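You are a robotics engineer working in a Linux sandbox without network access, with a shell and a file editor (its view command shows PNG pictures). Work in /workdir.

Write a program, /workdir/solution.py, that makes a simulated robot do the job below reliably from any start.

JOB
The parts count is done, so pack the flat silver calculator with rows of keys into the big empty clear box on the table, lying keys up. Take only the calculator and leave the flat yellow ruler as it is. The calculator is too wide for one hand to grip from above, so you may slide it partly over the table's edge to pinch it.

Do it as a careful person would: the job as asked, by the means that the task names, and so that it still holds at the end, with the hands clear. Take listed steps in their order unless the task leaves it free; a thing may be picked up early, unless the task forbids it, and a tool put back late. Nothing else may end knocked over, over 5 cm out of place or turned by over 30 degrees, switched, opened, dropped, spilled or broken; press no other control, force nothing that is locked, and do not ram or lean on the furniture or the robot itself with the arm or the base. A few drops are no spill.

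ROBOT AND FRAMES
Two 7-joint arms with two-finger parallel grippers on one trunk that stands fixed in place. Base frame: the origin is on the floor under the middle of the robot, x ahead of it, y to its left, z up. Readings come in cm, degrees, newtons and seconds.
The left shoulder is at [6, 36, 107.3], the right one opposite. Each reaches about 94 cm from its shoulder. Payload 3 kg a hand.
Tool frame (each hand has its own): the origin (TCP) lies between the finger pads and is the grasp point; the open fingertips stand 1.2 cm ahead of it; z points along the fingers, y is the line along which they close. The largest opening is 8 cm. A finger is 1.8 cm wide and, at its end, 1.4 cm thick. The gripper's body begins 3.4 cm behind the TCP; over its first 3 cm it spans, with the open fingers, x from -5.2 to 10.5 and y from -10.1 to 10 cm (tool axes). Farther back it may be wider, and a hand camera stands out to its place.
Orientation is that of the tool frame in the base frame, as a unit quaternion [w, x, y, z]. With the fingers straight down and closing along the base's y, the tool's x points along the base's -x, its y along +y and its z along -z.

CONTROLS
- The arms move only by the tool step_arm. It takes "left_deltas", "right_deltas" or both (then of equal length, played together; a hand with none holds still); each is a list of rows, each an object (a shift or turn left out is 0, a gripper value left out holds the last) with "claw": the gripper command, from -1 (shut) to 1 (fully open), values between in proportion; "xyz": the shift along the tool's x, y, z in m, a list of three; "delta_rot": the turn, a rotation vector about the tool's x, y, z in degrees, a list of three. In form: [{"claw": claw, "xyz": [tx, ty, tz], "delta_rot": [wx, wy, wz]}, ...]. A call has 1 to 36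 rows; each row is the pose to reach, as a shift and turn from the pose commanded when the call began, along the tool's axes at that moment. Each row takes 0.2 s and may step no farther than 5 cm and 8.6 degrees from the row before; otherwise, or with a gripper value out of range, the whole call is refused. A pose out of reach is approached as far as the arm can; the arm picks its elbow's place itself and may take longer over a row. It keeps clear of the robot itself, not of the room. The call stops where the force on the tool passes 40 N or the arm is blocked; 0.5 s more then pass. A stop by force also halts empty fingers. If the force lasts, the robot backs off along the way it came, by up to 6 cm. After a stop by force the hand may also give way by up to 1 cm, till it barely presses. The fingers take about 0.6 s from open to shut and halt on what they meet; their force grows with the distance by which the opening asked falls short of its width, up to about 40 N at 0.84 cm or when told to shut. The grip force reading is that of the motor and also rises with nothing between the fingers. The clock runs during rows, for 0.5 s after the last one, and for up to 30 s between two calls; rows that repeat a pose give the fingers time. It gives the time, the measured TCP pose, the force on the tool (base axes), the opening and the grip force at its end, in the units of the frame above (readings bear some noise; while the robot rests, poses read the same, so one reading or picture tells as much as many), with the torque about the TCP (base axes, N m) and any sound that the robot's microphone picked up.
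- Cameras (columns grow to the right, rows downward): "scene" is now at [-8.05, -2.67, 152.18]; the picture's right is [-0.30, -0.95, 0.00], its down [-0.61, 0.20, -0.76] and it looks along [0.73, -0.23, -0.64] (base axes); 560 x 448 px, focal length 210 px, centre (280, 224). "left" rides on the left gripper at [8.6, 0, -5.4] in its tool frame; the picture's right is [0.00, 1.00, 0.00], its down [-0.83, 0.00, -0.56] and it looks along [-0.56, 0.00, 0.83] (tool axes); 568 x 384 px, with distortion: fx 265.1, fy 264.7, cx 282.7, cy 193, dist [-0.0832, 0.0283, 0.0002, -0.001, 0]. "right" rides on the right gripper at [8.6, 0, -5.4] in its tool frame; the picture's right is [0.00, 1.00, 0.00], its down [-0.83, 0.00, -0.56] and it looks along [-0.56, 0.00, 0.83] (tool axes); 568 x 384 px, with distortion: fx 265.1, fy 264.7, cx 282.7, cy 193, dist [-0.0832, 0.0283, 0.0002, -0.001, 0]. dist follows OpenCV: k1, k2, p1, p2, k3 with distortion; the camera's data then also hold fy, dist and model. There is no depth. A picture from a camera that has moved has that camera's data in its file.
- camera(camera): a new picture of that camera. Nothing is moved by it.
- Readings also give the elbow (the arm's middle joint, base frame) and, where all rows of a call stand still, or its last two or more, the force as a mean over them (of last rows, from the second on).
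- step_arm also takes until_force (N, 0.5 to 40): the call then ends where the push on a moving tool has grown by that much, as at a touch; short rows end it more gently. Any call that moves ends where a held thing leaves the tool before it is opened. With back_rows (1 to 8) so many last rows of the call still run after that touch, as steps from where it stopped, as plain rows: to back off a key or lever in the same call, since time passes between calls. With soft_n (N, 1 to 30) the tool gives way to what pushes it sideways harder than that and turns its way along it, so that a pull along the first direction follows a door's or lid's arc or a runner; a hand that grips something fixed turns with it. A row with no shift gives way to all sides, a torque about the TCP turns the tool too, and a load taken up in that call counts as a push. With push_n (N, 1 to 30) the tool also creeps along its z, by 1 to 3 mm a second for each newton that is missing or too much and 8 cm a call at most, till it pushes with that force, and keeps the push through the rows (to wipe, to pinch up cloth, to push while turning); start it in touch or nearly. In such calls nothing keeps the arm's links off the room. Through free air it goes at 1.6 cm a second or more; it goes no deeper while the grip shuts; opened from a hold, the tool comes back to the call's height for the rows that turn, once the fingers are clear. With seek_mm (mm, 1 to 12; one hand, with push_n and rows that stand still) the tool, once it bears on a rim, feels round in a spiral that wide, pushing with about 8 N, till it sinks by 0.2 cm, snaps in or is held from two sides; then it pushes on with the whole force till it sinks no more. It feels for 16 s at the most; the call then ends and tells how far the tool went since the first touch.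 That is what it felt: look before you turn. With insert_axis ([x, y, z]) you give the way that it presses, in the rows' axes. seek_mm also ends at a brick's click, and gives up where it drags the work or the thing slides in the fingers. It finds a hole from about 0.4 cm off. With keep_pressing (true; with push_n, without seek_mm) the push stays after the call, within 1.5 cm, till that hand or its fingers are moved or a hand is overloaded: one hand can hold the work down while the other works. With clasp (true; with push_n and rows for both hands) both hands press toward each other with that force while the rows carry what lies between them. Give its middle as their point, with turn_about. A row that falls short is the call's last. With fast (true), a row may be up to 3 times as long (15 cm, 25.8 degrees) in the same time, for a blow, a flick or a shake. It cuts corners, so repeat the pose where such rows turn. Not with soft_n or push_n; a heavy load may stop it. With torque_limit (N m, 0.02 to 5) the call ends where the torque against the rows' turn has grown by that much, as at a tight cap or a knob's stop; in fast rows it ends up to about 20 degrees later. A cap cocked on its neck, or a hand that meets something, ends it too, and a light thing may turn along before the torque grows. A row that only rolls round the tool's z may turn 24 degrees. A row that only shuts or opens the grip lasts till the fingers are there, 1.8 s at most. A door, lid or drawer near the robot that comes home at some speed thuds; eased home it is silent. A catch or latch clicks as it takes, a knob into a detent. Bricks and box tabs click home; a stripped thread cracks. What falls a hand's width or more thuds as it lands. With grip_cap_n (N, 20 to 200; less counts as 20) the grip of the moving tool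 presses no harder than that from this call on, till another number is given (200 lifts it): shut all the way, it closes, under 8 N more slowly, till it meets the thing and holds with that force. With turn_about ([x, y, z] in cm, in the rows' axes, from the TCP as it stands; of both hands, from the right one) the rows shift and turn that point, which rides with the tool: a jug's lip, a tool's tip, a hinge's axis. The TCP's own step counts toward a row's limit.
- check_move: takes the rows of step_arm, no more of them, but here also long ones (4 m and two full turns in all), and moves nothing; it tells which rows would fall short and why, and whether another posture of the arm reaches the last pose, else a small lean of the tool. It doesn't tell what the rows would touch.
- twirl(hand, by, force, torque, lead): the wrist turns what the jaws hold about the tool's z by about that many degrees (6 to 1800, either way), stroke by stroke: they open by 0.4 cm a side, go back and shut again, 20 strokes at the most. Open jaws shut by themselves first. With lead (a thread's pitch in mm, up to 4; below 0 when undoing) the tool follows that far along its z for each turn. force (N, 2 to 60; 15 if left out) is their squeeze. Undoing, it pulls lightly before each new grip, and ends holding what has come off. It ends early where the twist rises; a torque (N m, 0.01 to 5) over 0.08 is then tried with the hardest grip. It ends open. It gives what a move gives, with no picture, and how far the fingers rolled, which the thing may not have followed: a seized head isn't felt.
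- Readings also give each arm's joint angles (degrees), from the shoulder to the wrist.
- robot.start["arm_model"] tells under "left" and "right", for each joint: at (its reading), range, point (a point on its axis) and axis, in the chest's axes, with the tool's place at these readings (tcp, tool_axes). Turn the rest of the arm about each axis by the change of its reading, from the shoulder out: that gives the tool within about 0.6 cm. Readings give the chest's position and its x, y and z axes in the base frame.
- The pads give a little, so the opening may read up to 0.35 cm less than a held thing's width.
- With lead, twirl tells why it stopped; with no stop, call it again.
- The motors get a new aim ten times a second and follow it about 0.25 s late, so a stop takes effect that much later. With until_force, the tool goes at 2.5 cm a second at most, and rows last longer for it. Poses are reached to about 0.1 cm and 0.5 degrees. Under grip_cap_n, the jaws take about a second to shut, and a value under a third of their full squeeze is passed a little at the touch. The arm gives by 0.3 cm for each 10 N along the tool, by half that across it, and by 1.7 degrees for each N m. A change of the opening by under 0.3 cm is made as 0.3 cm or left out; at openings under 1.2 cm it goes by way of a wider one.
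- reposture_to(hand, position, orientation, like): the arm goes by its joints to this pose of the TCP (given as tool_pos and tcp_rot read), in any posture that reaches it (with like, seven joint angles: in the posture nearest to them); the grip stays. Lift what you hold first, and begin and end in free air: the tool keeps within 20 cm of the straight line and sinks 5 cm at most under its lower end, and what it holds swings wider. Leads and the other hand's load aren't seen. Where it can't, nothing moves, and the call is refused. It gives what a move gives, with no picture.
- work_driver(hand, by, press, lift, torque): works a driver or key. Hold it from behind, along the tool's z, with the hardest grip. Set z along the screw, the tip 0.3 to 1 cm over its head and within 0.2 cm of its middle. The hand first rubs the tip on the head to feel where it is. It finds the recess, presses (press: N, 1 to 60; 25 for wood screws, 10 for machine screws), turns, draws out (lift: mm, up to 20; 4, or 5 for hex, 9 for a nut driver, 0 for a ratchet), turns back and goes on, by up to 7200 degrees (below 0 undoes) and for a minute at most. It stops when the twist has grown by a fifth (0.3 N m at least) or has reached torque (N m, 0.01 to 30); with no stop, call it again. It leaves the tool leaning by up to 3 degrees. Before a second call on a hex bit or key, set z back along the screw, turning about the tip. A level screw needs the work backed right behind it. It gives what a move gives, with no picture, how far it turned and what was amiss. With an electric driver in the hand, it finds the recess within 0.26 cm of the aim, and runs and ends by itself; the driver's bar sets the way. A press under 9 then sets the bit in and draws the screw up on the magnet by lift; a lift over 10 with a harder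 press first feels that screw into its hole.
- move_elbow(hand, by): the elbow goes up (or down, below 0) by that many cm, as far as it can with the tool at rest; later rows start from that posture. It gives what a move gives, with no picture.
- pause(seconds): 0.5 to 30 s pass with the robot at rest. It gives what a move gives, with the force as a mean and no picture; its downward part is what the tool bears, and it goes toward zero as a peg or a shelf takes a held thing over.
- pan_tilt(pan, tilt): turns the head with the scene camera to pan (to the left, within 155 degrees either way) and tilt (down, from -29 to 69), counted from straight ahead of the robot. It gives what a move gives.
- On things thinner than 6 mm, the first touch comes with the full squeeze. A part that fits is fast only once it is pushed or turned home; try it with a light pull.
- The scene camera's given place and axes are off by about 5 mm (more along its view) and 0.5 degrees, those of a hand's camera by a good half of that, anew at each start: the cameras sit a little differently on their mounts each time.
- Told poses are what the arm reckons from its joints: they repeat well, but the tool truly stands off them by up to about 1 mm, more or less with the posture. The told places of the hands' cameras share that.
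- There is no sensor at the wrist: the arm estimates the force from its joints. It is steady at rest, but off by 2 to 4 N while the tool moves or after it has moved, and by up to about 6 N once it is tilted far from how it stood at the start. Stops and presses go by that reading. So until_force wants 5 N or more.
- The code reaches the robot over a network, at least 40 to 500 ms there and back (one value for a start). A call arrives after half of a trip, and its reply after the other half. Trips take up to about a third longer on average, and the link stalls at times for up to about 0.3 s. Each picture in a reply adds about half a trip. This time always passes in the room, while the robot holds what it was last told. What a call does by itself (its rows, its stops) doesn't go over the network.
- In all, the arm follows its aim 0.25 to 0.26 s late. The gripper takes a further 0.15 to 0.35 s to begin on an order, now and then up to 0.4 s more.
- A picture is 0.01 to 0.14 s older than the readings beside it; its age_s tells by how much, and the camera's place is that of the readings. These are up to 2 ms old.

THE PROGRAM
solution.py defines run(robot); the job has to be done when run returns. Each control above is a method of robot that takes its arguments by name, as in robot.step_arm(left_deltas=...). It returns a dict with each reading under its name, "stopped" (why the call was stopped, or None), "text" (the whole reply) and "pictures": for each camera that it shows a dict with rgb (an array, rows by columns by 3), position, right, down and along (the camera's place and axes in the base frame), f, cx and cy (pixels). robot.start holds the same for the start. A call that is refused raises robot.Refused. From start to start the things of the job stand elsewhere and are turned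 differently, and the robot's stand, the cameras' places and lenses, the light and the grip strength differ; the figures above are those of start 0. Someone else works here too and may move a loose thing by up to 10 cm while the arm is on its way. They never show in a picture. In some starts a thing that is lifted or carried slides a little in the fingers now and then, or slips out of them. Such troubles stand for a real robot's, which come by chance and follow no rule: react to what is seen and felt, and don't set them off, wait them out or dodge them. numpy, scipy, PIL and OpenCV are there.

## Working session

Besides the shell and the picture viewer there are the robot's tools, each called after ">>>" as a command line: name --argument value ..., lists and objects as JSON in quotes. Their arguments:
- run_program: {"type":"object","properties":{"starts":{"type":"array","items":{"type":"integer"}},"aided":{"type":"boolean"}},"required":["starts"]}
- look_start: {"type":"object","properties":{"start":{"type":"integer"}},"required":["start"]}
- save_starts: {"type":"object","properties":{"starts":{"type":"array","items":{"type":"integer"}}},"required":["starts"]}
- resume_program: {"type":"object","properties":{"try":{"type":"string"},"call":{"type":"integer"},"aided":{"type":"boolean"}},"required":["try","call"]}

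Start 0 reads:
time_s: 0.0
left_tool_pos: [51.41, 18.25, 99.22]
left_tcp_rot: [-0.001, 0.001, 1.0, 0.001]
left_wrist_force: [0.0, 0.0, 0.0]
left_ft_torque: [0.0, 0.0, 0.0]
left_opening: 8.01
left_finger_force: 0.0
left_joint angles: [15.5, -4.2, 5.8, 136.1, 0.5, 48.3, 20.8]
left_elbow: [11.4, 33.6, 139.41]
right_tool_pos: [60.58, -33.03, 106.89]
right_tcp_rot: [0.0, 0.0, 1.0, 0.0]
right_wrist_force: [0.0, 0.0, 0.0]
right_ft_torque: [0.0, 0.0, 0.0]
right_opening: 8.01
right_finger_force: 0.0
right_joint angles: [1.9, 0.0, 1.1, 118.9, 0.0, 61.2, 3.1]
right_elbow: [14.19, -35.6, 138.91]
chest position: [-0.01, -0.01, 107.31]
chest axes: [[1.0, 0.0004, 0.0], [-0.0004, 1.0, 0.0], [0.0, 0.0, 1.0]]
head pan, tilt: [-17.7, 40.2]
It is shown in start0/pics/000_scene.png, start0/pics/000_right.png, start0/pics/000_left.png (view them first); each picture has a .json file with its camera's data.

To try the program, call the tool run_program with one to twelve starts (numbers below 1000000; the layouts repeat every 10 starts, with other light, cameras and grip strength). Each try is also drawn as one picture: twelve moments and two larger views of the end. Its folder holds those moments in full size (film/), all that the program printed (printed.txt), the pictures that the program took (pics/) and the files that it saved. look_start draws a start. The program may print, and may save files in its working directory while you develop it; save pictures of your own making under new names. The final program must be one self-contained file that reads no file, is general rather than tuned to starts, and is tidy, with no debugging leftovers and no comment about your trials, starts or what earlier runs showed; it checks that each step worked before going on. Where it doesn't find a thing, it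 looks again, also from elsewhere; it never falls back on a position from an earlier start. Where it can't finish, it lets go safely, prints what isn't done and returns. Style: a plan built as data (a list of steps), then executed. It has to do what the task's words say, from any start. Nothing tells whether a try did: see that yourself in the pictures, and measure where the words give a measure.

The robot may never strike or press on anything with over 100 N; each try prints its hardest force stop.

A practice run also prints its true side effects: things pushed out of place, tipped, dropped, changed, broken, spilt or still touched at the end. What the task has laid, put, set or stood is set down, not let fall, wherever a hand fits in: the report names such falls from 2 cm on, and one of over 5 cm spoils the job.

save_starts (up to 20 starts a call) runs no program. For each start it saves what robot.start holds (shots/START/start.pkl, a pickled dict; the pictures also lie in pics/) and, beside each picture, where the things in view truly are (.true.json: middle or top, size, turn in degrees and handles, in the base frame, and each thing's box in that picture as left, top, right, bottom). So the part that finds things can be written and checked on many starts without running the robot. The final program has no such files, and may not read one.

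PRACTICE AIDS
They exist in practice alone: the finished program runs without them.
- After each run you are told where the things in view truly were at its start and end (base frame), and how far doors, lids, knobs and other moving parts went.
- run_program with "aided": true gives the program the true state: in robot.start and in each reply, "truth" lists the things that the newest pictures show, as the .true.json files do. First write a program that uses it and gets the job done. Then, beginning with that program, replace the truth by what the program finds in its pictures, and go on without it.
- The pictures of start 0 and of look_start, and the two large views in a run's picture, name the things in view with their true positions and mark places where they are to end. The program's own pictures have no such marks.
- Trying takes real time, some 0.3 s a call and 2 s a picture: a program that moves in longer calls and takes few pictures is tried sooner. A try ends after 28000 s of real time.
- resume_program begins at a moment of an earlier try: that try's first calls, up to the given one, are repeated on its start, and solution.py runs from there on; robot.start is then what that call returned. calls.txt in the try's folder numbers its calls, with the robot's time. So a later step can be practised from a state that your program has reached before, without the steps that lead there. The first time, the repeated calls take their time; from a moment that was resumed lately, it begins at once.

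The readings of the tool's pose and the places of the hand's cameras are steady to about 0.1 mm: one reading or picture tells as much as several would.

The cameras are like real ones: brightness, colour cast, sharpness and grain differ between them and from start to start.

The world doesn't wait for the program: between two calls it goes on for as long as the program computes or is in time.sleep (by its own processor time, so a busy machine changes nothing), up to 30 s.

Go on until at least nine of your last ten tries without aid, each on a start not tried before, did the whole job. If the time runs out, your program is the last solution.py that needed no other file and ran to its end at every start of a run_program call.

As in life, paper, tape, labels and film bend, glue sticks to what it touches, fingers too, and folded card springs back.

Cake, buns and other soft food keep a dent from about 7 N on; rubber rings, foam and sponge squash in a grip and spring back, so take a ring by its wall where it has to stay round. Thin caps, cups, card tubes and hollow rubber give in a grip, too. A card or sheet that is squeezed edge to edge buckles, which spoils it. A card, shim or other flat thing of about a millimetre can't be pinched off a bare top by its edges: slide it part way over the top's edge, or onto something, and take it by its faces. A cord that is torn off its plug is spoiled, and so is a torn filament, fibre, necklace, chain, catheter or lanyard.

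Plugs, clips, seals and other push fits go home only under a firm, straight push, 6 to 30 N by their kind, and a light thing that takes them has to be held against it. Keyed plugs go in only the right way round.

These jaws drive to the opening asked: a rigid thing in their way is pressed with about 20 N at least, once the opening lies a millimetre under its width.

```bash
cd /workdir; ls -laR . | head -50; cat start0/pics/*.json; nproc; python3 -c "import sys, cv2, scipy, numpy; print(sys.version, cv2.__version__, scipy.__version__, numpy.__version__)"
```

```text
.:
total 16
drwxr-xr-x  4 agent agent 4096 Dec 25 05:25 .
drwxr-xr-x 22 root  root  4096 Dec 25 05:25 ..
drwxr-xr-x  2 agent agent 4096 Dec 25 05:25 pics
drwxr-xr-x  3 agent agent 4096 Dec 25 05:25 start0

./pics:
total 8
drwxr-xr-x 2 agent agent 4096 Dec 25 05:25 .
drwxr-xr-x 4 agent agent 4096 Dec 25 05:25 ..

./start0:
total 12
drwxr-xr-x 3 agent agent 4096 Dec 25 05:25 .
drwxr-xr-x 4 agent agent 4096 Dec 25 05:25 ..
drwxr-xr-x 2 agent agent 4096 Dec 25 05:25 pics

./start0/pics:
total 928
drwxr-xr-x 2 agent agent   4096 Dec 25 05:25 .
drwxr-xr-x 3 agent agent   4096 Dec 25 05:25 ..
-rw-r--r-- 1 agent agent    270 Jan  1  1970 000_left.json
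-rw-r--r-- 1 agent agent 274333 Jan  1  1970 000_left.png
-rw-r--r-- 1 agent agent    273 Jan  1  1970 000_right.json
-rw-r--r-- 1 agent agent 347161 Jan  1  1970 000_right.png
-rw-r--r-- 1 agent agent    195 Jan  1  1970 000_scene.json
-rw-r--r-- 1 agent agent 306126 Jan  1  1970 000_scene.png
{"position": [42.8, 18.3, 104.56], "right": [0.0037, 1.0, 0.0005], "down": [0.8287, -0.0034, 0.5597], "along": [0.5597, -0.0016, -0.8287], "f": 265.1, "cx": 282.7, "cy": 193.0, "fy": 264.7, "dist": [-0.0832, 0.0283, 0.0002, -0.001, 0], "model": "radial", "age_s": 0.026}{"position": [51.99, -33.08, 112.33], "right": [0.0005, 1.0, -0.0013], "down": [0.8276, 0.0002, 0.5613], "along": [0.5613, -0.0013, -0.8276], "f": 265.1, "cx": 282.7, "cy": 193.0, "fy": 264.7, "dist": [-0.0832, 0.0283, 0.0002, -0.001, 0], "model": "radial", "age_s": 0.032}{"position": [-8.05, -2.67, 152.18], "right": [-0.3044, -0.9525, 0.0], "down": [-0.6143, 0.1963, -0.7642], "along": [0.728, -0.2326, -0.6449], "f": 210.0, "cx": 280.0, "cy": 224.0, "age_s": 0.02}2
3.13.15 (main, Aug  5 2026, 12:25:43) [GCC 15.3.0] 4.12.0 1.16.1 2.3.5
```

View /workdir/start0/pics/000_scene.png

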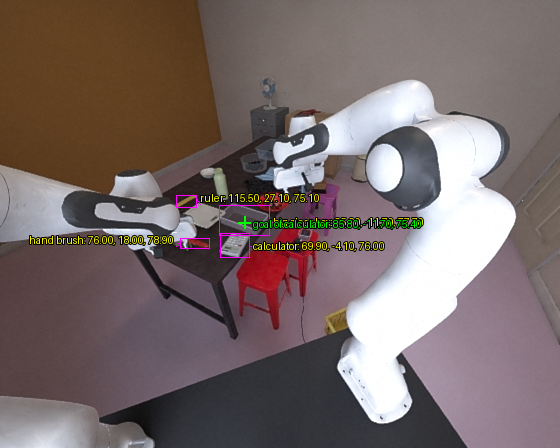

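View /workdir/start0/pics/000_right.png

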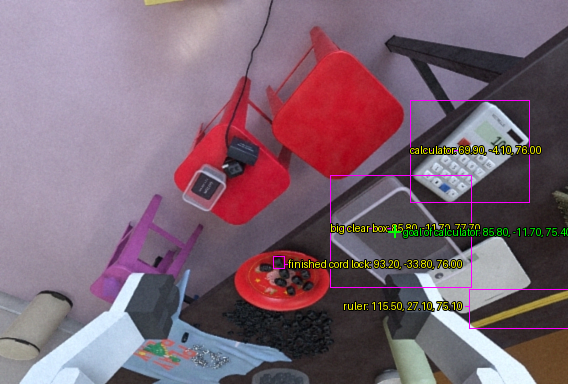

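View /workdir/start0/pics/000_left.png

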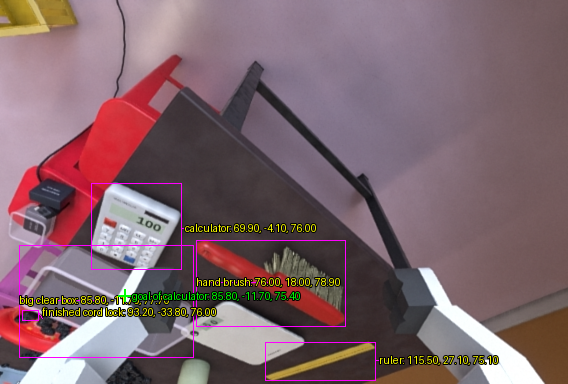

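>>> save_starts --starts '[0,1,2,3,4,5,6,7,8,9,10,11,12,13,14,15,16,17,18,19]'

```text
shots/0: start.pkl, pics/000_scene.true.json, pics/000_right.true.json, pics/000_left.true.json
shots/1: start.pkl, pics/000_scene.true.json, pics/000_right.true.json, pics/000_left.true.json
shots/2: start.pkl, pics/000_scene.true.json, pics/000_right.true.json, pics/000_left.true.json
shots/3: start.pkl, pics/000_scene.true.json, pics/000_right.true.json, pics/000_left.true.json
shots/4: start.pkl, pics/000_scene.true.json, pics/000_right.true.json, pics/000_left.true.json
shots/5: start.pkl, pics/000_scene.true.json, pics/000_right.true.json, pics/000_left.true.json
shots/6: start.pkl, pics/000_scene.true.json, pics/000_right.true.json, pics/000_left.true.json
shots/7: start.pkl, pics/000_scene.true.json, pics/000_right.true.json, pics/000_left.true.json
shots/8: start.pkl, pics/000_scene.true.json, pics/000_right.true.json, pics/000_left.true.json
shots/9: start.pkl, pics/000_scene.true.json, pics/000_right.true.json, pics/000_left.true.json
shots/10: start.pkl, pics/000_scene.true.json, pics/000_right.true.json, pics/000_left.true.json
shots/11: start.pkl, pics/000_scene.true.json, pics/000_right.true.json, pics/000_left.true.json
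shots/12: start.pkl, pics/000_scene.true.json, pics/000_right.true.json, pics/000_left.true.json
shots/13: start.pkl, pics/000_scene.true.json, pics/000_right.true.json, pics/000_left.true.json
shots/14: start.pkl, pics/000_scene.true.json, pics/000_right.true.json, pics/000_left.true.json
shots/15: start.pkl, pics/000_scene.true.json, pics/000_right.true.json, pics/000_left.true.json
shots/16: start.pkl, pics/000_scene.true.json, pics/000_right.true.json, pics/000_left.true.json
shots/17: start.pkl, pics/000_scene.true.json, pics/000_right.true.json, pics/000_left.true.json
shots/18: start.pkl, pics/000_scene.true.json, pics/000_right.true.json, pics/000_left.true.json
shots/19: start.pkl, pics/000_scene.true.json, pics/000_right.true.json, pics/000_left.true.json
```

```bash
cd /workdir; ls shots/0 shots/0/pics; cat shots/0/pics/*.true.json; python3 -c "
import pickle
s=pickle.load(open('shots/0/start.pkl','rb'))
for k,v in s.items():
    if k=='pictures':
        for c,p in v.items(): print(c,{a:(b if a!='rgb' else b.shape) for a,b in p.items()})
    else: print(k,repr(v))
"
```

```text
shots/0:
pics
start.pkl

shots/0/pics:
000_left.json
000_left.png
000_left.true.json
000_right.json
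000_right.png
000_right.true.json
000_scene.json
000_scene.png
000_scene.true.json
{"time_s": 0.0, "things": [{"name": "calculator", "centre": [69.9, -4.1, 76.0], "size": [10.0, 14.5, 2.0], "yaw": 57.0, "tilt": 0, "foot_top_z": [75.0, 77.0], "box": [91, 183, 181, 269]}, {"name": "clear box", "top": [85.8, -11.7, 75.4], "size": [23.4, 12.4], "yaw": 45.0}, {"name": "ruler", "centre": [115.5, 27.1, 75.1], "size": [31.2, 3.4, 0.3], "yaw": -52.0, "tilt": 0, "foot_top_z": [75.0, 75.3], "box": [265, 342, 375, 380]}, {"name": "hand brush", "centre": [76.0, 18.0, 78.9], "size": [28.4, 3.6, 7.8], "yaw": 45.0, "tilt": 0, "foot_top_z": [75.0, 82.8], "handles": [[70.0, 12.0, 81.3]], "box": [196, 240, 345, 326]}, {"name": "big clear box", "centre": [85.8, -11.7, 77.7], "size": [25.0, 14.0, 5.5], "yaw": 45.0, "tilt": 0, "foot_top_z": [75.0, 80.5], "box": [19, 245, 193, 357]}, {"name": "finished cord lock", "centre": [93.2, -33.8, 76.0], "size": [1.9, 1.2, 2.4], "yaw": 114.0, "tilt": 90, "foot_top_z": [75.4, 76.6], "box": [22, 310, 38, 320]}]}{"time_s": 0.0, "things": [{"name": "calculator", "centre": [69.9, -4.1, 76.0], "size": [10.0, 14.5, 2.0], "yaw": 57.0, "tilt": 0, "foot_top_z": [75.0, 77.0], "box": [410, 100, 529, 202]}, {"name": "clear box", "top": [85.8, -11.7, 75.4], "size": [23.4, 12.4], "yaw": 45.0}, {"name": "ruler", "centre": [115.5, 27.1, 75.1], "size": [31.2, 3.4, 0.3], "yaw": -52.0, "tilt": 0, "foot_top_z": [75.0, 75.3], "box": [469, 289, 571, 328]}, {"name": "hand brush", "centre": [76.0, 18.0, 78.9], "size": [28.4, 3.6, 7.8], "yaw": 45.0, "tilt": 0, "foot_top_z": [75.0, 82.8], "handles": [[70.0, 12.0, 81.3]]}, {"name": "big clear box", "centre": [85.8, -11.7, 77.7], "size": [25.0, 14.0, 5.5], "yaw": 45.0, "tilt": 0, "foot_top_z": [75.0, 80.5], "box": [330, 175, 471, 287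]}, {"name": "finished cord lock", "centre": [93.2, -33.8, 76.0], "size": [1.9, 1.2, 2.4], "yaw": 114.0, "tilt": 90, "foot_top_z": [75.4, 76.6], "box": [273, 256, 284, 268]}]}{"time_s": 0.0, "things": [{"name": "calculator", "centre": [69.9, -4.1, 76.0], "size": [10.0, 14.5, 2.0], "yaw": 57.0, "tilt": 0, "foot_top_z": [75.0, 77.0], "box": [220, 233, 249, 257]}, {"name": "clear box", "top": [85.8, -11.7, 75.4], "size": [23.4, 12.4], "yaw": 45.0}, {"name": "ruler", "centre": [115.5, 27.1, 75.1], "size": [31.2, 3.4, 0.3], "yaw": -52.0, "tilt": 0, "foot_top_z": [75.0, 75.3], "box": [176, 195, 196, 207]}, {"name": "hand brush", "centre": [76.0, 18.0, 78.9], "size": [28.4, 3.6, 7.8], "yaw": 45.0, "tilt": 0, "foot_top_z": [75.0, 82.8], "handles": [[70.0, 12.0, 81.3]], "box": [180, 238, 209, 248]}, {"name": "big clear box", "centre": [85.8, -11.7, 77.7], "size": [25.0, 14.0, 5.5], "yaw": 45.0, "tilt": 0, "foot_top_z": [75.0, 80.5], "box": [219, 205, 269, 235]}, {"name": "finished cord lock", "centre": [93.2, -33.8, 76.0], "size": [1.9, 1.2, 2.4], "yaw": 114.0, "tilt": 90, "foot_top_z": [75.4, 76.6]}]}stopped None
text 'time_s: 0.0\nleft_tool_pos: [51.41, 18.25, 99.22]\nleft_tcp_rot: [-0.001, 0.001, 1.0, 0.001]\nleft_wrist_force: [0.0, 0.0, 0.0]\nleft_ft_torque: [0.0, 0.0, 0.0]\nleft_opening: 8.01\nleft_finger_force: 0.0\nleft_joint angles: [15.5, -4.2, 5.8, 136.1, 0.5, 48.3, 20.8]\nleft_elbow: [11.4, 33.6, 139.41]\nright_tool_pos: [60.58, -33.03, 106.89]\nright_tcp_rot: [0.0, 0.0, 1.0, 0.0]\nright_wrist_force: [0.0, 0.0, 0.0]\nright_ft_torque: [0.0, 0.0, 0.0]\nright_opening: 8.01\nright_finger_force: 0.0\nright_joint angles: [1.9, 0.0, 1.1, 118.9, 0.0, 61.2, 3.1]\nright_elbow: [14.19, -35.6, 138.91]\nchest position: [-0.01, -0.01, 107.31]\nchest axes: [[1.0, 0.0004, 0.0], [-0.0004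, 1.0, 0.0], [0.0, 0.0, 1.0]]\nhead pan, tilt: [-17.7, 40.2]'
time_s 0.0
left_tool_pos [51.41, 18.25, 99.22]
left_tcp_rot [-0.001, 0.001, 1.0, 0.001]
left_wrist_force [0.0, 0.0, 0.0]
left_ft_torque [0.0, 0.0, 0.0]
left_opening 8.01
left_finger_force 0.0
left_joint angles [15.5, -4.2, 5.8, 136.1, 0.5, 48.3, 20.8]
left_elbow [11.4, 33.6, 139.41]
right_tool_pos [60.58, -33.03, 106.89]
right_tcp_rot [0.0, 0.0, 1.0, 0.0]
right_wrist_force [0.0, 0.0, 0.0]
right_ft_torque [0.0, 0.0, 0.0]
right_opening 8.01
right_finger_force 0.0
right_joint angles [1.9, 0.0, 1.1, 118.9, 0.0, 61.2, 3.1]
right_elbow [14.19, -35.6, 138.91]
chest position [-0.01, -0.01, 107.31]
chest axes [[1.0, 0.0004, 0.0], [-0.0004, 1.0, 0.0], [0.0, 0.0, 1.0]]
head pan, tilt [-17.7, 40.2]
scene {'position': array([ -8.05,  -2.67, 152.18]), 'right': array([-0.3044, -0.9525,  0.    ]), 'down': array([-0.6143,  0.1963, -0.7642]), 'along': array([ 0.728 , -0.2326, -0.6449]), 'f': 210.0, 'cx': 280.0, 'cy': 224.0, 'age_s': 0.02, 'rgb': (448, 560, 3)}
right {'position': array([ 51.99, -33.08, 112.33]), 'right': array([ 5.0e-04,  1.0e+00, -1.3e-03]), 'down': array([8.276e-01, 2.000e-04, 5.613e-01]), 'along': array([ 0.5613, -0.0013, -0.8276]), 'f': 265.1, 'cx': 282.7, 'cy': 193.0, 'fy': 264.7, 'dist': array([-0.0832,  0.0283,  0.0002, -0.001 ,  0.    ]), 'model': 'radial', 'age_s': 0.032, 'rgb': (384, 568, 3)}
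left {'position': array([ 42.8 ,  18.3 , 104.56]), 'right': array([3.7e-03, 1.0e+00, 5.0e-04]), 'down': array([ 0.8287, -0.0034,  0.5597]), 'along': array([ 0.5597, -0.0016, -0.8287]), 'f': 265.1, 'cx': 282.7, 'cy': 193.0, 'fy': 264.7, 'dist': array([-0.0832,  0.0283,  0.0002, -0.001 ,  0.    ]), 'model': 'radial', 'age_s': 0.026, 'rgb': (384, 568, 3)}
arm_model {'left': {'at': [15.53, -4.22, 5.84, 136.06, 0.5, 48.3, 20.85], 'range': [[-164.0, 164.0], [-99.0, 99.0], [-164.0, 164.0], [6.0, 174.0], [-164.0, 164.0], [-33.0, 179.0], [-209.0, 119.0]], 'point': [[6.0, 36.0, 0.0], [6.0, 36.0, 0.0], [3.76, 36.62, 31.51], [11.42, 33.62, 32.12], [43.24, 21.34, 12.63], [43.24, 21.34, 12.63], [51.43, 18.21, 1.91]], 'axis': [[0.0, 0.0, -1.0], [0.2677, 0.9635, 0.0], [0.0708, -0.0197, -0.9973], [0.364, 0.9314, 0.0075], [-0.6954, 0.2664, 0.6674], [0.3585, 0.9335, 0.0009], [0.0023, -0.0019, 1.0]], 'slides': [False, False, False, False, False, False, False], 'tcp': [51.41, 18.23, -8.09], 'tool_axes': [[-1.0, 0.0029, 0.0023], [0.0029, 1.0, 0.0019], [-0.0023, 0.0019, -1.0]]}, 'right': {'at': [1.95, -0.02, 1.13, 118.88, 0.0, 61.17, 3.08], 'range': [[-164.0, 164.0], [-99.0, 99.0], [-164.0, 164.0], [6.0, 174.0], [-164.0, 164.0], [-33.0, 179.0], [-209.0, 119.0]], 'point': [[6.0, -36.0, 0.0], [6.0, -36.0, 0.0], [5.99, -36.0, 31.6], [14.23, -35.56, 31.6], [51.79, -33.53, 20.29], [51.79, -33.53, 20.29], [60.57, -33.06, 9.59]], 'axis': [[0.0, 0.0, 1.0], [-0.034, 0.9994, 0.0], [-0.0003, 0.0, 1.0], [-0.0538, 0.9986, 0.0], [0.8745, 0.0471, -0.4827], [-0.0538, 0.9986, 0.0], [-0.0005, -0.0001, -1.0]], 'slides': [False, False, False, False, False, False, False], 'tcp': [60.56, -33.06, -0.41], 'tool_axes': [[-1.0, -0.0001, 0.0005], [-0.0001, 1.0, -0.0001], [-0.0005, -0.0001, -1.0]]}}
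```

```bash
cd /workdir; mkdir -p dev; cat > dev/summ.py <<'E'
import pickle, json, glob, numpy as np, cv2
for i in range(20):
    s=pickle.load(open(f'shots/{i}/start.pkl','rb'))
    th={}
    for c in ['scene','left','right']:
        for t in json.load(open(f'shots/{i}/pics/000_{c}.true.json'))['things']:
            th.setdefault(t['name'],t)
    print('==',i,s['left_tool_pos'],s['right_tool_pos'],s['head pan, tilt'],s['chest position'], s['pictures']['scene']['f'],s['pictures']['left']['f'],s['pictures']['left']['rgb'].shape)
    for n,t in th.items():
        print('   ',n,t.get('centre',t.get('top')),t['size'],t['yaw'],t.get('foot_top_z'))
for g in range(0,10,2):
    rows=[]
    for i in range(g,g+2):
        s=pickle.load(open(f'shots/{i}/start.pkl','rb'))
        ims=[]
        for c in ['scene','left','right']:
            im=s['pictures'][c]['rgb']
            im=np.pad(im,((0,448-im.shape[0]),(0,0),(0,0)))
            ims.append(im)
        rows.append(np.hstack(ims))
    cv2.imwrite(f'dev/m{g}.png',np.vstack(rows)[:,:,::-1])
E
python3 dev/summ.py
```

```text
== 0 [51.41, 18.25, 99.22] [60.58, -33.03, 106.89] [-17.7, 40.2] [-0.01, -0.01, 107.31] 210.0 265.1 (384, 568, 3)
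    calculator [69.9, -4.1, 76.0] [10.0, 14.5, 2.0] 57.0 [75.0, 77.0]
    clear box [85.8, -11.7, 75.4] [23.4, 12.4] 45.0 None
    ruler [115.5, 27.1, 75.1] [31.2, 3.4, 0.3] -52.0 [75.0, 75.3]
    hand brush [76.0, 18.0, 78.9] [28.4, 3.6, 7.8] 45.0 [75.0, 82.8]
    big clear box [85.8, -11.7, 77.7] [25.0, 14.0, 5.5] 45.0 [75.0, 80.5]
    finished cord lock [93.2, -33.8, 76.0] [1.9, 1.2, 2.4] 114.0 [75.4, 76.6]
== 1 [67.12, 19.55, 107.67] [61.62, -30.07, 103.79] [-1.3, 54.1] [0.0, 0.01, 107.29] 247.2 265.1 (384, 568, 3)
    calculator [59.0, 4.7, 76.0] [10.0, 14.5, 2.0] 175.0 [75.0, 77.0]
    clear box [80.8, -8.1, 75.4] [23.4, 12.4] 88.0 None
    ruler [112.3, 44.5, 75.1] [31.2, 3.4, 0.3] 128.0 [75.0, 75.3]
    hand brush [74.8, 23.9, 78.9] [28.4, 3.6, 7.8] 45.0 [75.0, 82.8]
    finished cord lock [86.1, -33.9, 76.0] [1.9, 1.2, 2.4] 114.0 [75.4, 76.6]Traceback (most recent call last):
  File "/workdir/dev/summ.py", line 10, in <module>
    print('   ',n,t.get('centre',t.get('top')),t['size'],t['yaw'],t.get('foot_top_z'))
                                               ~^^^^^^^^
KeyError: 'size'
```

```bash
cd /workdir; sed -i "s/t\['size'\],t\['yaw'\]/t.get('size'),t.get('yaw')/" dev/summ.py; python3 dev/summ.py
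```

```text
== 0 [51.41, 18.25, 99.22] [60.58, -33.03, 106.89] [-17.7, 40.2] [-0.01, -0.01, 107.31] 210.0 265.1 (384, 568, 3)
    calculator [69.9, -4.1, 76.0] [10.0, 14.5, 2.0] 57.0 [75.0, 77.0]
    clear box [85.8, -11.7, 75.4] [23.4, 12.4] 45.0 None
    ruler [115.5, 27.1, 75.1] [31.2, 3.4, 0.3] -52.0 [75.0, 75.3]
    hand brush [76.0, 18.0, 78.9] [28.4, 3.6, 7.8] 45.0 [75.0, 82.8]
    big clear box [85.8, -11.7, 77.7] [25.0, 14.0, 5.5] 45.0 [75.0, 80.5]
    finished cord lock [93.2, -33.8, 76.0] [1.9, 1.2, 2.4] 114.0 [75.4, 76.6]
== 1 [67.12, 19.55, 107.67] [61.62, -30.07, 103.79] [-1.3, 54.1] [0.0, 0.01, 107.29] 247.2 265.1 (384, 568, 3)
    calculator [59.0, 4.7, 76.0] [10.0, 14.5, 2.0] 175.0 [75.0, 77.0]
    clear box [80.8, -8.1, 75.4] [23.4, 12.4] 88.0 None
    ruler [112.3, 44.5, 75.1] [31.2, 3.4, 0.3] 128.0 [75.0, 75.3]
    hand brush [74.8, 23.9, 78.9] [28.4, 3.6, 7.8] 45.0 [75.0, 82.8]
    finished cord lock [86.1, -33.9, 76.0] [1.9, 1.2, 2.4] 114.0 [75.4, 76.6]
    cord lock button [87.9, -30.2, 76.0] None None None
    big clear box [80.8, -8.1, 77.7] [25.0, 14.0, 5.5] 88.0 [75.0, 80.5]
    red plate [91.9, -33.1, 76.1] [20.0, 20.0, 2.3] -45.0 [75.0, 77.3]
== 2 [61.33, 26.12, 100.11] [61.12, -25.05, 102.82] [1.8, 56.4] [-0.01, -0.0, 107.31] 213.7 265.1 (384, 568, 3)
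    calculator [49.6, 9.2, 76.0] [10.0, 14.5, 2.0] 51.0 [75.0, 77.0]
    clear box [72.1, -3.7, 75.4] [23.4, 12.4] 76.0 None
    ruler [118.3, 37.4, 75.1] [31.2, 3.4, 0.3] 159.0 [75.0, 75.3]
    hand brush [63.5, 28.5, 78.9] [28.4, 3.6, 7.8] 45.0 [75.0, 82.8]
    finished cord lock [82.6, -30.3, 76.0] [1.9, 1.2, 2.4] 114.0 [75.4, 76.6]
    kitchen scale [86.8, 20.7, 75.9] [17.0, 22.0, 1.8] -45.0 [75.0, 76.8]
    big clear box [72.1, -3.7, 77.7] [25.0, 14.0, 5.5] 76.0 [75.0, 80.5]
    kitchen scale tare button [84.6, 10.7, 76.9] None None None
    cord lock button [84.5, -32.2, 76.0] None None None
== 3 [45.98, 26.18, 105.65] [48.77, -19.3, 102.72] [6.5, 48.7] [0.01, -0.0, 107.3] 233.1 265.1 (384, 568, 3)
    calculator [54.4, 11.3, 76.0] [10.0, 14.5, 2.0] -132.0 [75.0, 77.0]
    clear box [76.7, -4.2, 75.4] [23.4, 12.4] -93.0 None
    ruler [107.2, 34.0, 75.1] [31.2, 3.4, 0.3] -62.0 [75.0, 75.3]
    hand brush [71.3, 27.8, 78.9] [28.4, 3.6, 7.8] 45.0 [75.0, 82.8]
    big clear box [76.7, -4.2, 77.7] [25.0, 14.0, 5.5] -93.0 [75.0, 80.5]
== 4 [50.1, 23.3, 98.34] [49.31, -17.74, 107.09] [-2.8, 35.3] [0.01, 0.01, 107.31] 233.4 265.1 (384, 568, 3)
    calculator [64.8, 5.7, 76.0] [10.0, 14.5, 2.0] -134.0 [75.0, 77.0]
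    clear box [86.3, 4.2, 75.4] [23.4, 12.4] -132.0 None
    ruler [130.0, 40.7, 75.1] [31.2, 3.4, 0.3] 128.0 [75.0, 75.3]
    hand brush [78.1, 34.3, 78.9] [28.4, 3.6, 7.8] 45.0 [75.0, 82.8]
== 5 [54.12, 15.23, 102.91] [55.35, -32.99, 99.04] [-4.0, 37.8] [0.01, 0.0, 107.29] 241.7 265.1 (384, 568, 3)
    calculator [61.0, -1.4, 76.0] [10.0, 14.5, 2.0] -126.0 [75.0, 77.0]
    clear box [80.0, -13.5, 75.4] [23.4, 12.4] 51.0 None
    ruler [111.4, 33.1, 75.1] [31.2, 3.4, 0.3] -29.0 [75.0, 75.3]
    hand brush [74.8, 17.2, 78.9] [28.4, 3.6, 7.8] 45.0 [75.0, 82.8]
    finished cord lock [86.1, -33.8, 76.0] [1.9, 1.2, 2.4] 114.0 [75.4, 76.6]
    big clear box [80.0, -13.5, 77.7] [25.0, 14.0, 5.5] 51.0 [75.0, 80.5]
    cord lock button [88.1, -35.7, 76.0] None None None
    red plate [91.9, -33.1, 76.1] [20.0, 20.0, 2.3] -45.0 [75.0, 77.3]
== 6 [50.75, 18.49, 98.85] [50.45, -14.59, 106.18] [15.4, 49.3] [-0.01, -0.02, 107.31] 272.0 265.1 (384, 568, 3)
    calculator [71.0, 10.5, 76.0] [10.0, 14.5, 2.0] -18.0 [75.0, 77.0]
    clear box [83.7, -5.6, 75.4] [23.4, 12.4] 65.0 None
    ruler [122.8, 47.0, 75.1] [31.2, 3.4, 0.3] 148.0 [75.0, 75.3]
== 7 [63.56, 24.09, 101.97] [50.41, -22.09, 102.26] [-6.8, 53.9] [-0.01, -0.0, 107.29] 260.6 265.1 (384, 568, 3)
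    calculator [57.8, 11.4, 76.0] [10.0, 14.5, 2.0] -9.0 [75.0, 77.0]
    clear box [78.5, -5.1, 75.4] [23.4, 12.4] 148.0 None
    ruler [125.0, 25.5, 75.1] [31.2, 3.4, 0.3] -61.0 [75.0, 75.3]
    hand brush [78.2, 27.2, 78.9] [28.4, 3.6, 7.8] 45.0 [75.0, 82.8]
    big clear box [78.5, -5.1, 77.7] [25.0, 14.0, 5.5] 148.0 [75.0, 80.5]
== 8 [49.87, 26.36, 99.6] [54.27, -25.09, 106.02] [1.2, 45.0] [-0.01, 0.0, 107.3] 236.6 265.1 (384, 568, 3)
    calculator [55.8, 3.9, 76.0] [10.0, 14.5, 2.0] -110.0 [75.0, 77.0]
    clear box [83.1, -4.6, 75.4] [23.4, 12.4] 154.0 None
    ruler [124.7, 28.4, 75.1] [31.2, 3.4, 0.3] 139.0 [75.0, 75.3]
    hand brush [84.4, 26.4, 78.9] [28.4, 3.6, 7.8] 45.0 [75.0, 82.8]
== 9 [53.29, 28.26, 103.58] [59.72, -11.56, 98.72] [-2.2, 50.5] [0.01, -0.01, 107.32] 281.6 265.1 (384, 568, 3)
    calculator [56.8, 16.0, 76.0] [10.0, 14.5, 2.0] -180.0 [75.0, 77.0]
    clear box [82.7, 3.3, 75.4] [23.4, 12.4] 59.0 None
    ruler [110.2, 47.9, 75.1] [31.2, 3.4, 0.3] 128.0 [75.0, 75.3]
    big clear box [82.7, 3.3, 77.7] [25.0, 14.0, 5.5] 59.0 [75.0, 80.5]
    finished cord lock [83.9, -27.2, 76.0] [1.9, 1.2, 2.4] 143.0 [75.4, 76.6]
    cord lock button [84.4, -26.6, 76.0] None None None
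    hand brush [80.0, 36.2, 78.9] [28.4, 3.6, 7.8] 45.0 [75.0, 82.8]
    red plate [88.4, -29.5, 76.1] [20.0, 20.0, 2.3] -45.0 [75.0, 77.3]
== 10 [53.57, 13.55, 103.02] [53.3, -24.43, 102.61] [0.1, 32.3] [-0.0, 0.01, 107.32] 254.2 265.1 (384, 568, 3)
    calculator [69.9, -4.1, 76.0] [10.0, 14.5, 2.0] 57.0 [75.0, 77.0]
    clear box [85.8, -11.7, 75.4] [23.4, 12.4] 45.0 None
    ruler [115.5, 27.1, 75.1] [31.2, 3.4, 0.3] -52.0 [75.0, 75.3]
    hand brush [76.0, 18.0, 78.9] [28.4, 3.6, 7.8] 45.0 [75.0, 82.8]
    big clear box [85.8, -11.7, 77.7] [25.0, 14.0, 5.5] 45.0 [75.0, 80.5]
== 11 [56.94, 19.42, 102.79] [56.8, -23.8, 101.78] [9.8, 35.8] [0.0, 0.0, 107.3] 229.8 265.1 (384, 568, 3)
    calculator [59.0, 4.7, 76.0] [10.0, 14.5, 2.0] 175.0 [75.0, 77.0]
    clear box [80.8, -8.0, 75.4] [23.4, 12.4] 88.0 None
    ruler [112.3, 44.6, 75.1] [31.2, 3.4, 0.3] 128.0 [75.0, 75.3]
    hand brush [74.8, 23.9, 78.9] [28.4, 3.6, 7.8] 45.0 [75.0, 82.8]
    big clear box [80.8, -8.0, 77.7] [25.0, 14.0, 5.5] 88.0 [75.0, 80.5]
    finished cord lock [86.1, -33.8, 76.0] [1.9, 1.2, 2.4] 114.0 [75.4, 76.6]
    cord lock button [87.9, -30.1, 76.0] None None None
    red plate [91.9, -33.1, 76.1] [20.0, 20.0, 2.3] -45.0 [75.0, 77.3]
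== 12 [55.02, 26.95, 101.93] [56.23, -19.53, 108.7] [-7.8, 42.8] [0.01, 0.0, 107.31] 283.2 265.1 (384, 568, 3)
    calculator [49.6, 9.2, 76.0] [10.0, 14.5, 2.0] 51.0 [75.0, 77.0]
    clear box [72.1, -3.6, 75.4] [23.4, 12.4] 76.0 None
    ruler [118.3, 37.5, 75.1] [31.2, 3.4, 0.3] 159.0 [75.0, 75.3]
    hand brush [63.4, 28.5, 78.9] [28.4, 3.6, 7.8] 45.0 [75.0, 82.8]
    big clear box [72.1, -3.6, 77.7] [25.0, 14.0, 5.5] 76.0 [75.0, 80.5]
    kitchen scale [86.8, 20.8, 75.9] [17.0, 22.0, 1.8] -45.0 [75.0, 76.8]
    kitchen scale tare button [84.6, 10.8, 76.9] None None None
    finished cord lock [82.6, -30.3, 76.0] [1.9, 1.2, 2.4] 114.0 [75.4, 76.6]
    cord lock button [84.4, -26.6, 76.0] None None None
== 13 [51.79, 22.49, 104.24] [56.72, -18.02, 102.47] [12.9, 37.9] [-0.01, -0.0, 107.31] 268.2 265.1 (384, 568, 3)
    calculator [54.4, 11.3, 76.0] [10.0, 14.5, 2.0] -132.0 [75.0, 77.0]
    clear box [76.7, -4.2, 75.4] [23.4, 12.4] -93.0 None
    ruler [107.2, 34.0, 75.1] [31.2, 3.4, 0.3] -62.0 [75.0, 75.3]
    hand brush [71.3, 27.8, 78.9] [28.4, 3.6, 7.8] 45.0 [75.0, 82.8]
    big clear box [76.7, -4.2, 77.7] [25.0, 14.0, 5.5] -93.0 [75.0, 80.5]
    finished cord lock [89.7, -30.3, 76.0] [1.9, 1.2, 2.4] 114.0 [75.4, 76.6]
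== 14 [53.62, 33.33, 108.62] [63.1, -21.83, 99.08] [12.0, 34.7] [-0.0, -0.01, 107.3] 244.2 265.1 (384, 568, 3)
    calculator [64.8, 5.7, 76.0] [10.0, 14.5, 2.0] -134.0 [75.0, 77.0]
    clear box [86.3, 4.2, 75.4] [23.4, 12.4] -132.0 None
    ruler [130.0, 40.7, 75.1] [31.2, 3.4, 0.3] 128.0 [75.0, 75.3]
    finished cord lock [89.7, -23.2, 76.0] [1.9, 1.2, 2.4] 114.0 [75.4, 76.6]
    cord lock button [92.8, -17.9, 76.0] None None None
    hand brush [78.1, 34.3, 78.9] [28.4, 3.6, 7.8] 45.0 [75.0, 82.8]
    red plate [95.5, -22.4, 76.1] [20.0, 20.0, 2.3] -45.0 [75.0, 77.3]
    big clear box [86.3, 4.2, 77.7] [25.0, 14.0, 5.5] -132.0 [75.0, 80.5]
== 15 [62.3, 12.52, 100.1] [51.33, -35.1, 102.88] [9.0, 47.3] [-0.02, 0.02, 107.32] 246.1 265.1 (384, 568, 3)
    calculator [61.0, -1.4, 76.0] [10.0, 14.5, 2.0] -126.0 [75.0, 77.0]
    clear box [80.0, -13.5, 75.4] [23.4, 12.4] 51.0 None
    ruler [111.4, 33.1, 75.1] [31.2, 3.4, 0.3] -29.0 [75.0, 75.3]
    hand brush [74.8, 17.1, 78.9] [28.4, 3.6, 7.8] 45.0 [75.0, 82.8]
    big clear box [80.0, -13.5, 77.7] [25.0, 14.0, 5.5] 51.0 [75.0, 80.5]
    kitchen scale tare button [96.0, -0.6, 76.9] None None None
    kitchen scale [98.1, 9.3, 75.9] [17.0, 22.0, 1.8] -45.0 [75.0, 76.8]
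    finished cord lock [86.1, -33.9, 76.0] [1.9, 1.2, 2.4] 114.0 [75.4, 76.6]
== 16 [56.1, 21.83, 105.0] [51.65, -23.59, 101.04] [0.0, 38.3] [0.01, -0.02, 107.3] 271.7 265.1 (384, 568, 3)
    calculator [71.0, 10.5, 76.0] [10.0, 14.5, 2.0] -18.0 [75.0, 77.0]
    clear box [83.7, -5.6, 75.4] [23.4, 12.4] 65.0 None
    ruler [122.8, 47.0, 75.1] [31.2, 3.4, 0.3] 148.0 [75.0, 75.3]
    big clear box [83.7, -5.6, 77.7] [25.0, 14.0, 5.5] 65.0 [75.0, 80.5]
== 17 [54.75, 28.97, 98.46] [58.87, -22.35, 102.6] [-4.8, 52.1] [0.01, -0.01, 107.3] 288.3 265.1 (384, 568, 3)
    calculator [57.8, 11.4, 76.0] [10.0, 14.5, 2.0] -9.0 [75.0, 77.0]
    clear box [78.5, -5.1, 75.4] [23.4, 12.4] 148.0 None
    ruler [125.0, 25.5, 75.1] [31.2, 3.4, 0.3] -61.0 [75.0, 75.3]
    hand brush [78.1, 27.3, 78.9] [28.4, 3.6, 7.8] 45.0 [75.0, 82.8]
    big clear box [78.5, -5.1, 77.7] [25.0, 14.0, 5.5] 148.0 [75.0, 80.5]
    finished cord lock [89.7, -30.3, 76.0] [1.9, 1.2, 2.4] 114.0 [75.4, 76.6]
    cord lock button [92.8, -24.9, 76.0] None None None
== 18 [56.18, 21.88, 101.31] [64.85, -23.81, 98.23] [-15.5, 51.9] [-0.02, 0.0, 107.31] 242.1 265.1 (384, 568, 3)
    calculator [55.8, 3.9, 76.0] [10.0, 14.5, 2.0] -110.0 [75.0, 77.0]
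    clear box [83.1, -4.6, 75.4] [23.4, 12.4] 154.0 None
    ruler [124.7, 28.4, 75.1] [31.2, 3.4, 0.3] 139.0 [75.0, 75.3]
    big clear box [83.1, -4.6, 77.7] [25.0, 14.0, 5.5] 154.0 [75.0, 80.5]
    finished cord lock [91.0, -34.3, 76.0] [1.9, 1.2, 2.4] 143.0 [75.4, 76.6]
    cord lock button [91.5, -33.7, 76.0] None None None
    hand brush [84.4, 26.4, 78.9] [28.4, 3.6, 7.8] 45.0 [75.0, 82.8]
    red plate [95.5, -36.6, 76.1] [20.0, 20.0, 2.3] -45.0 [75.0, 77.3]
== 19 [43.72, 28.5, 107.15] [56.75, -21.5, 108.8] [-2.9, 48.6] [-0.0, -0.0, 107.32] 223.3 265.1 (384, 568, 3)
    calculator [56.8, 16.0, 76.0] [10.0, 14.5, 2.0] -180.0 [75.0, 77.0]
    clear box [82.7, 3.3, 75.4] [23.4, 12.4] 59.0 None
    ruler [110.2, 47.9, 75.1] [31.2, 3.4, 0.3] 128.0 [75.0, 75.3]
    finished cord lock [82.6, -30.3, 76.0] [1.9, 1.2, 2.4] 114.0 [75.4, 76.6]
    cord lock button [85.8, -24.9, 76.0] None None None
```

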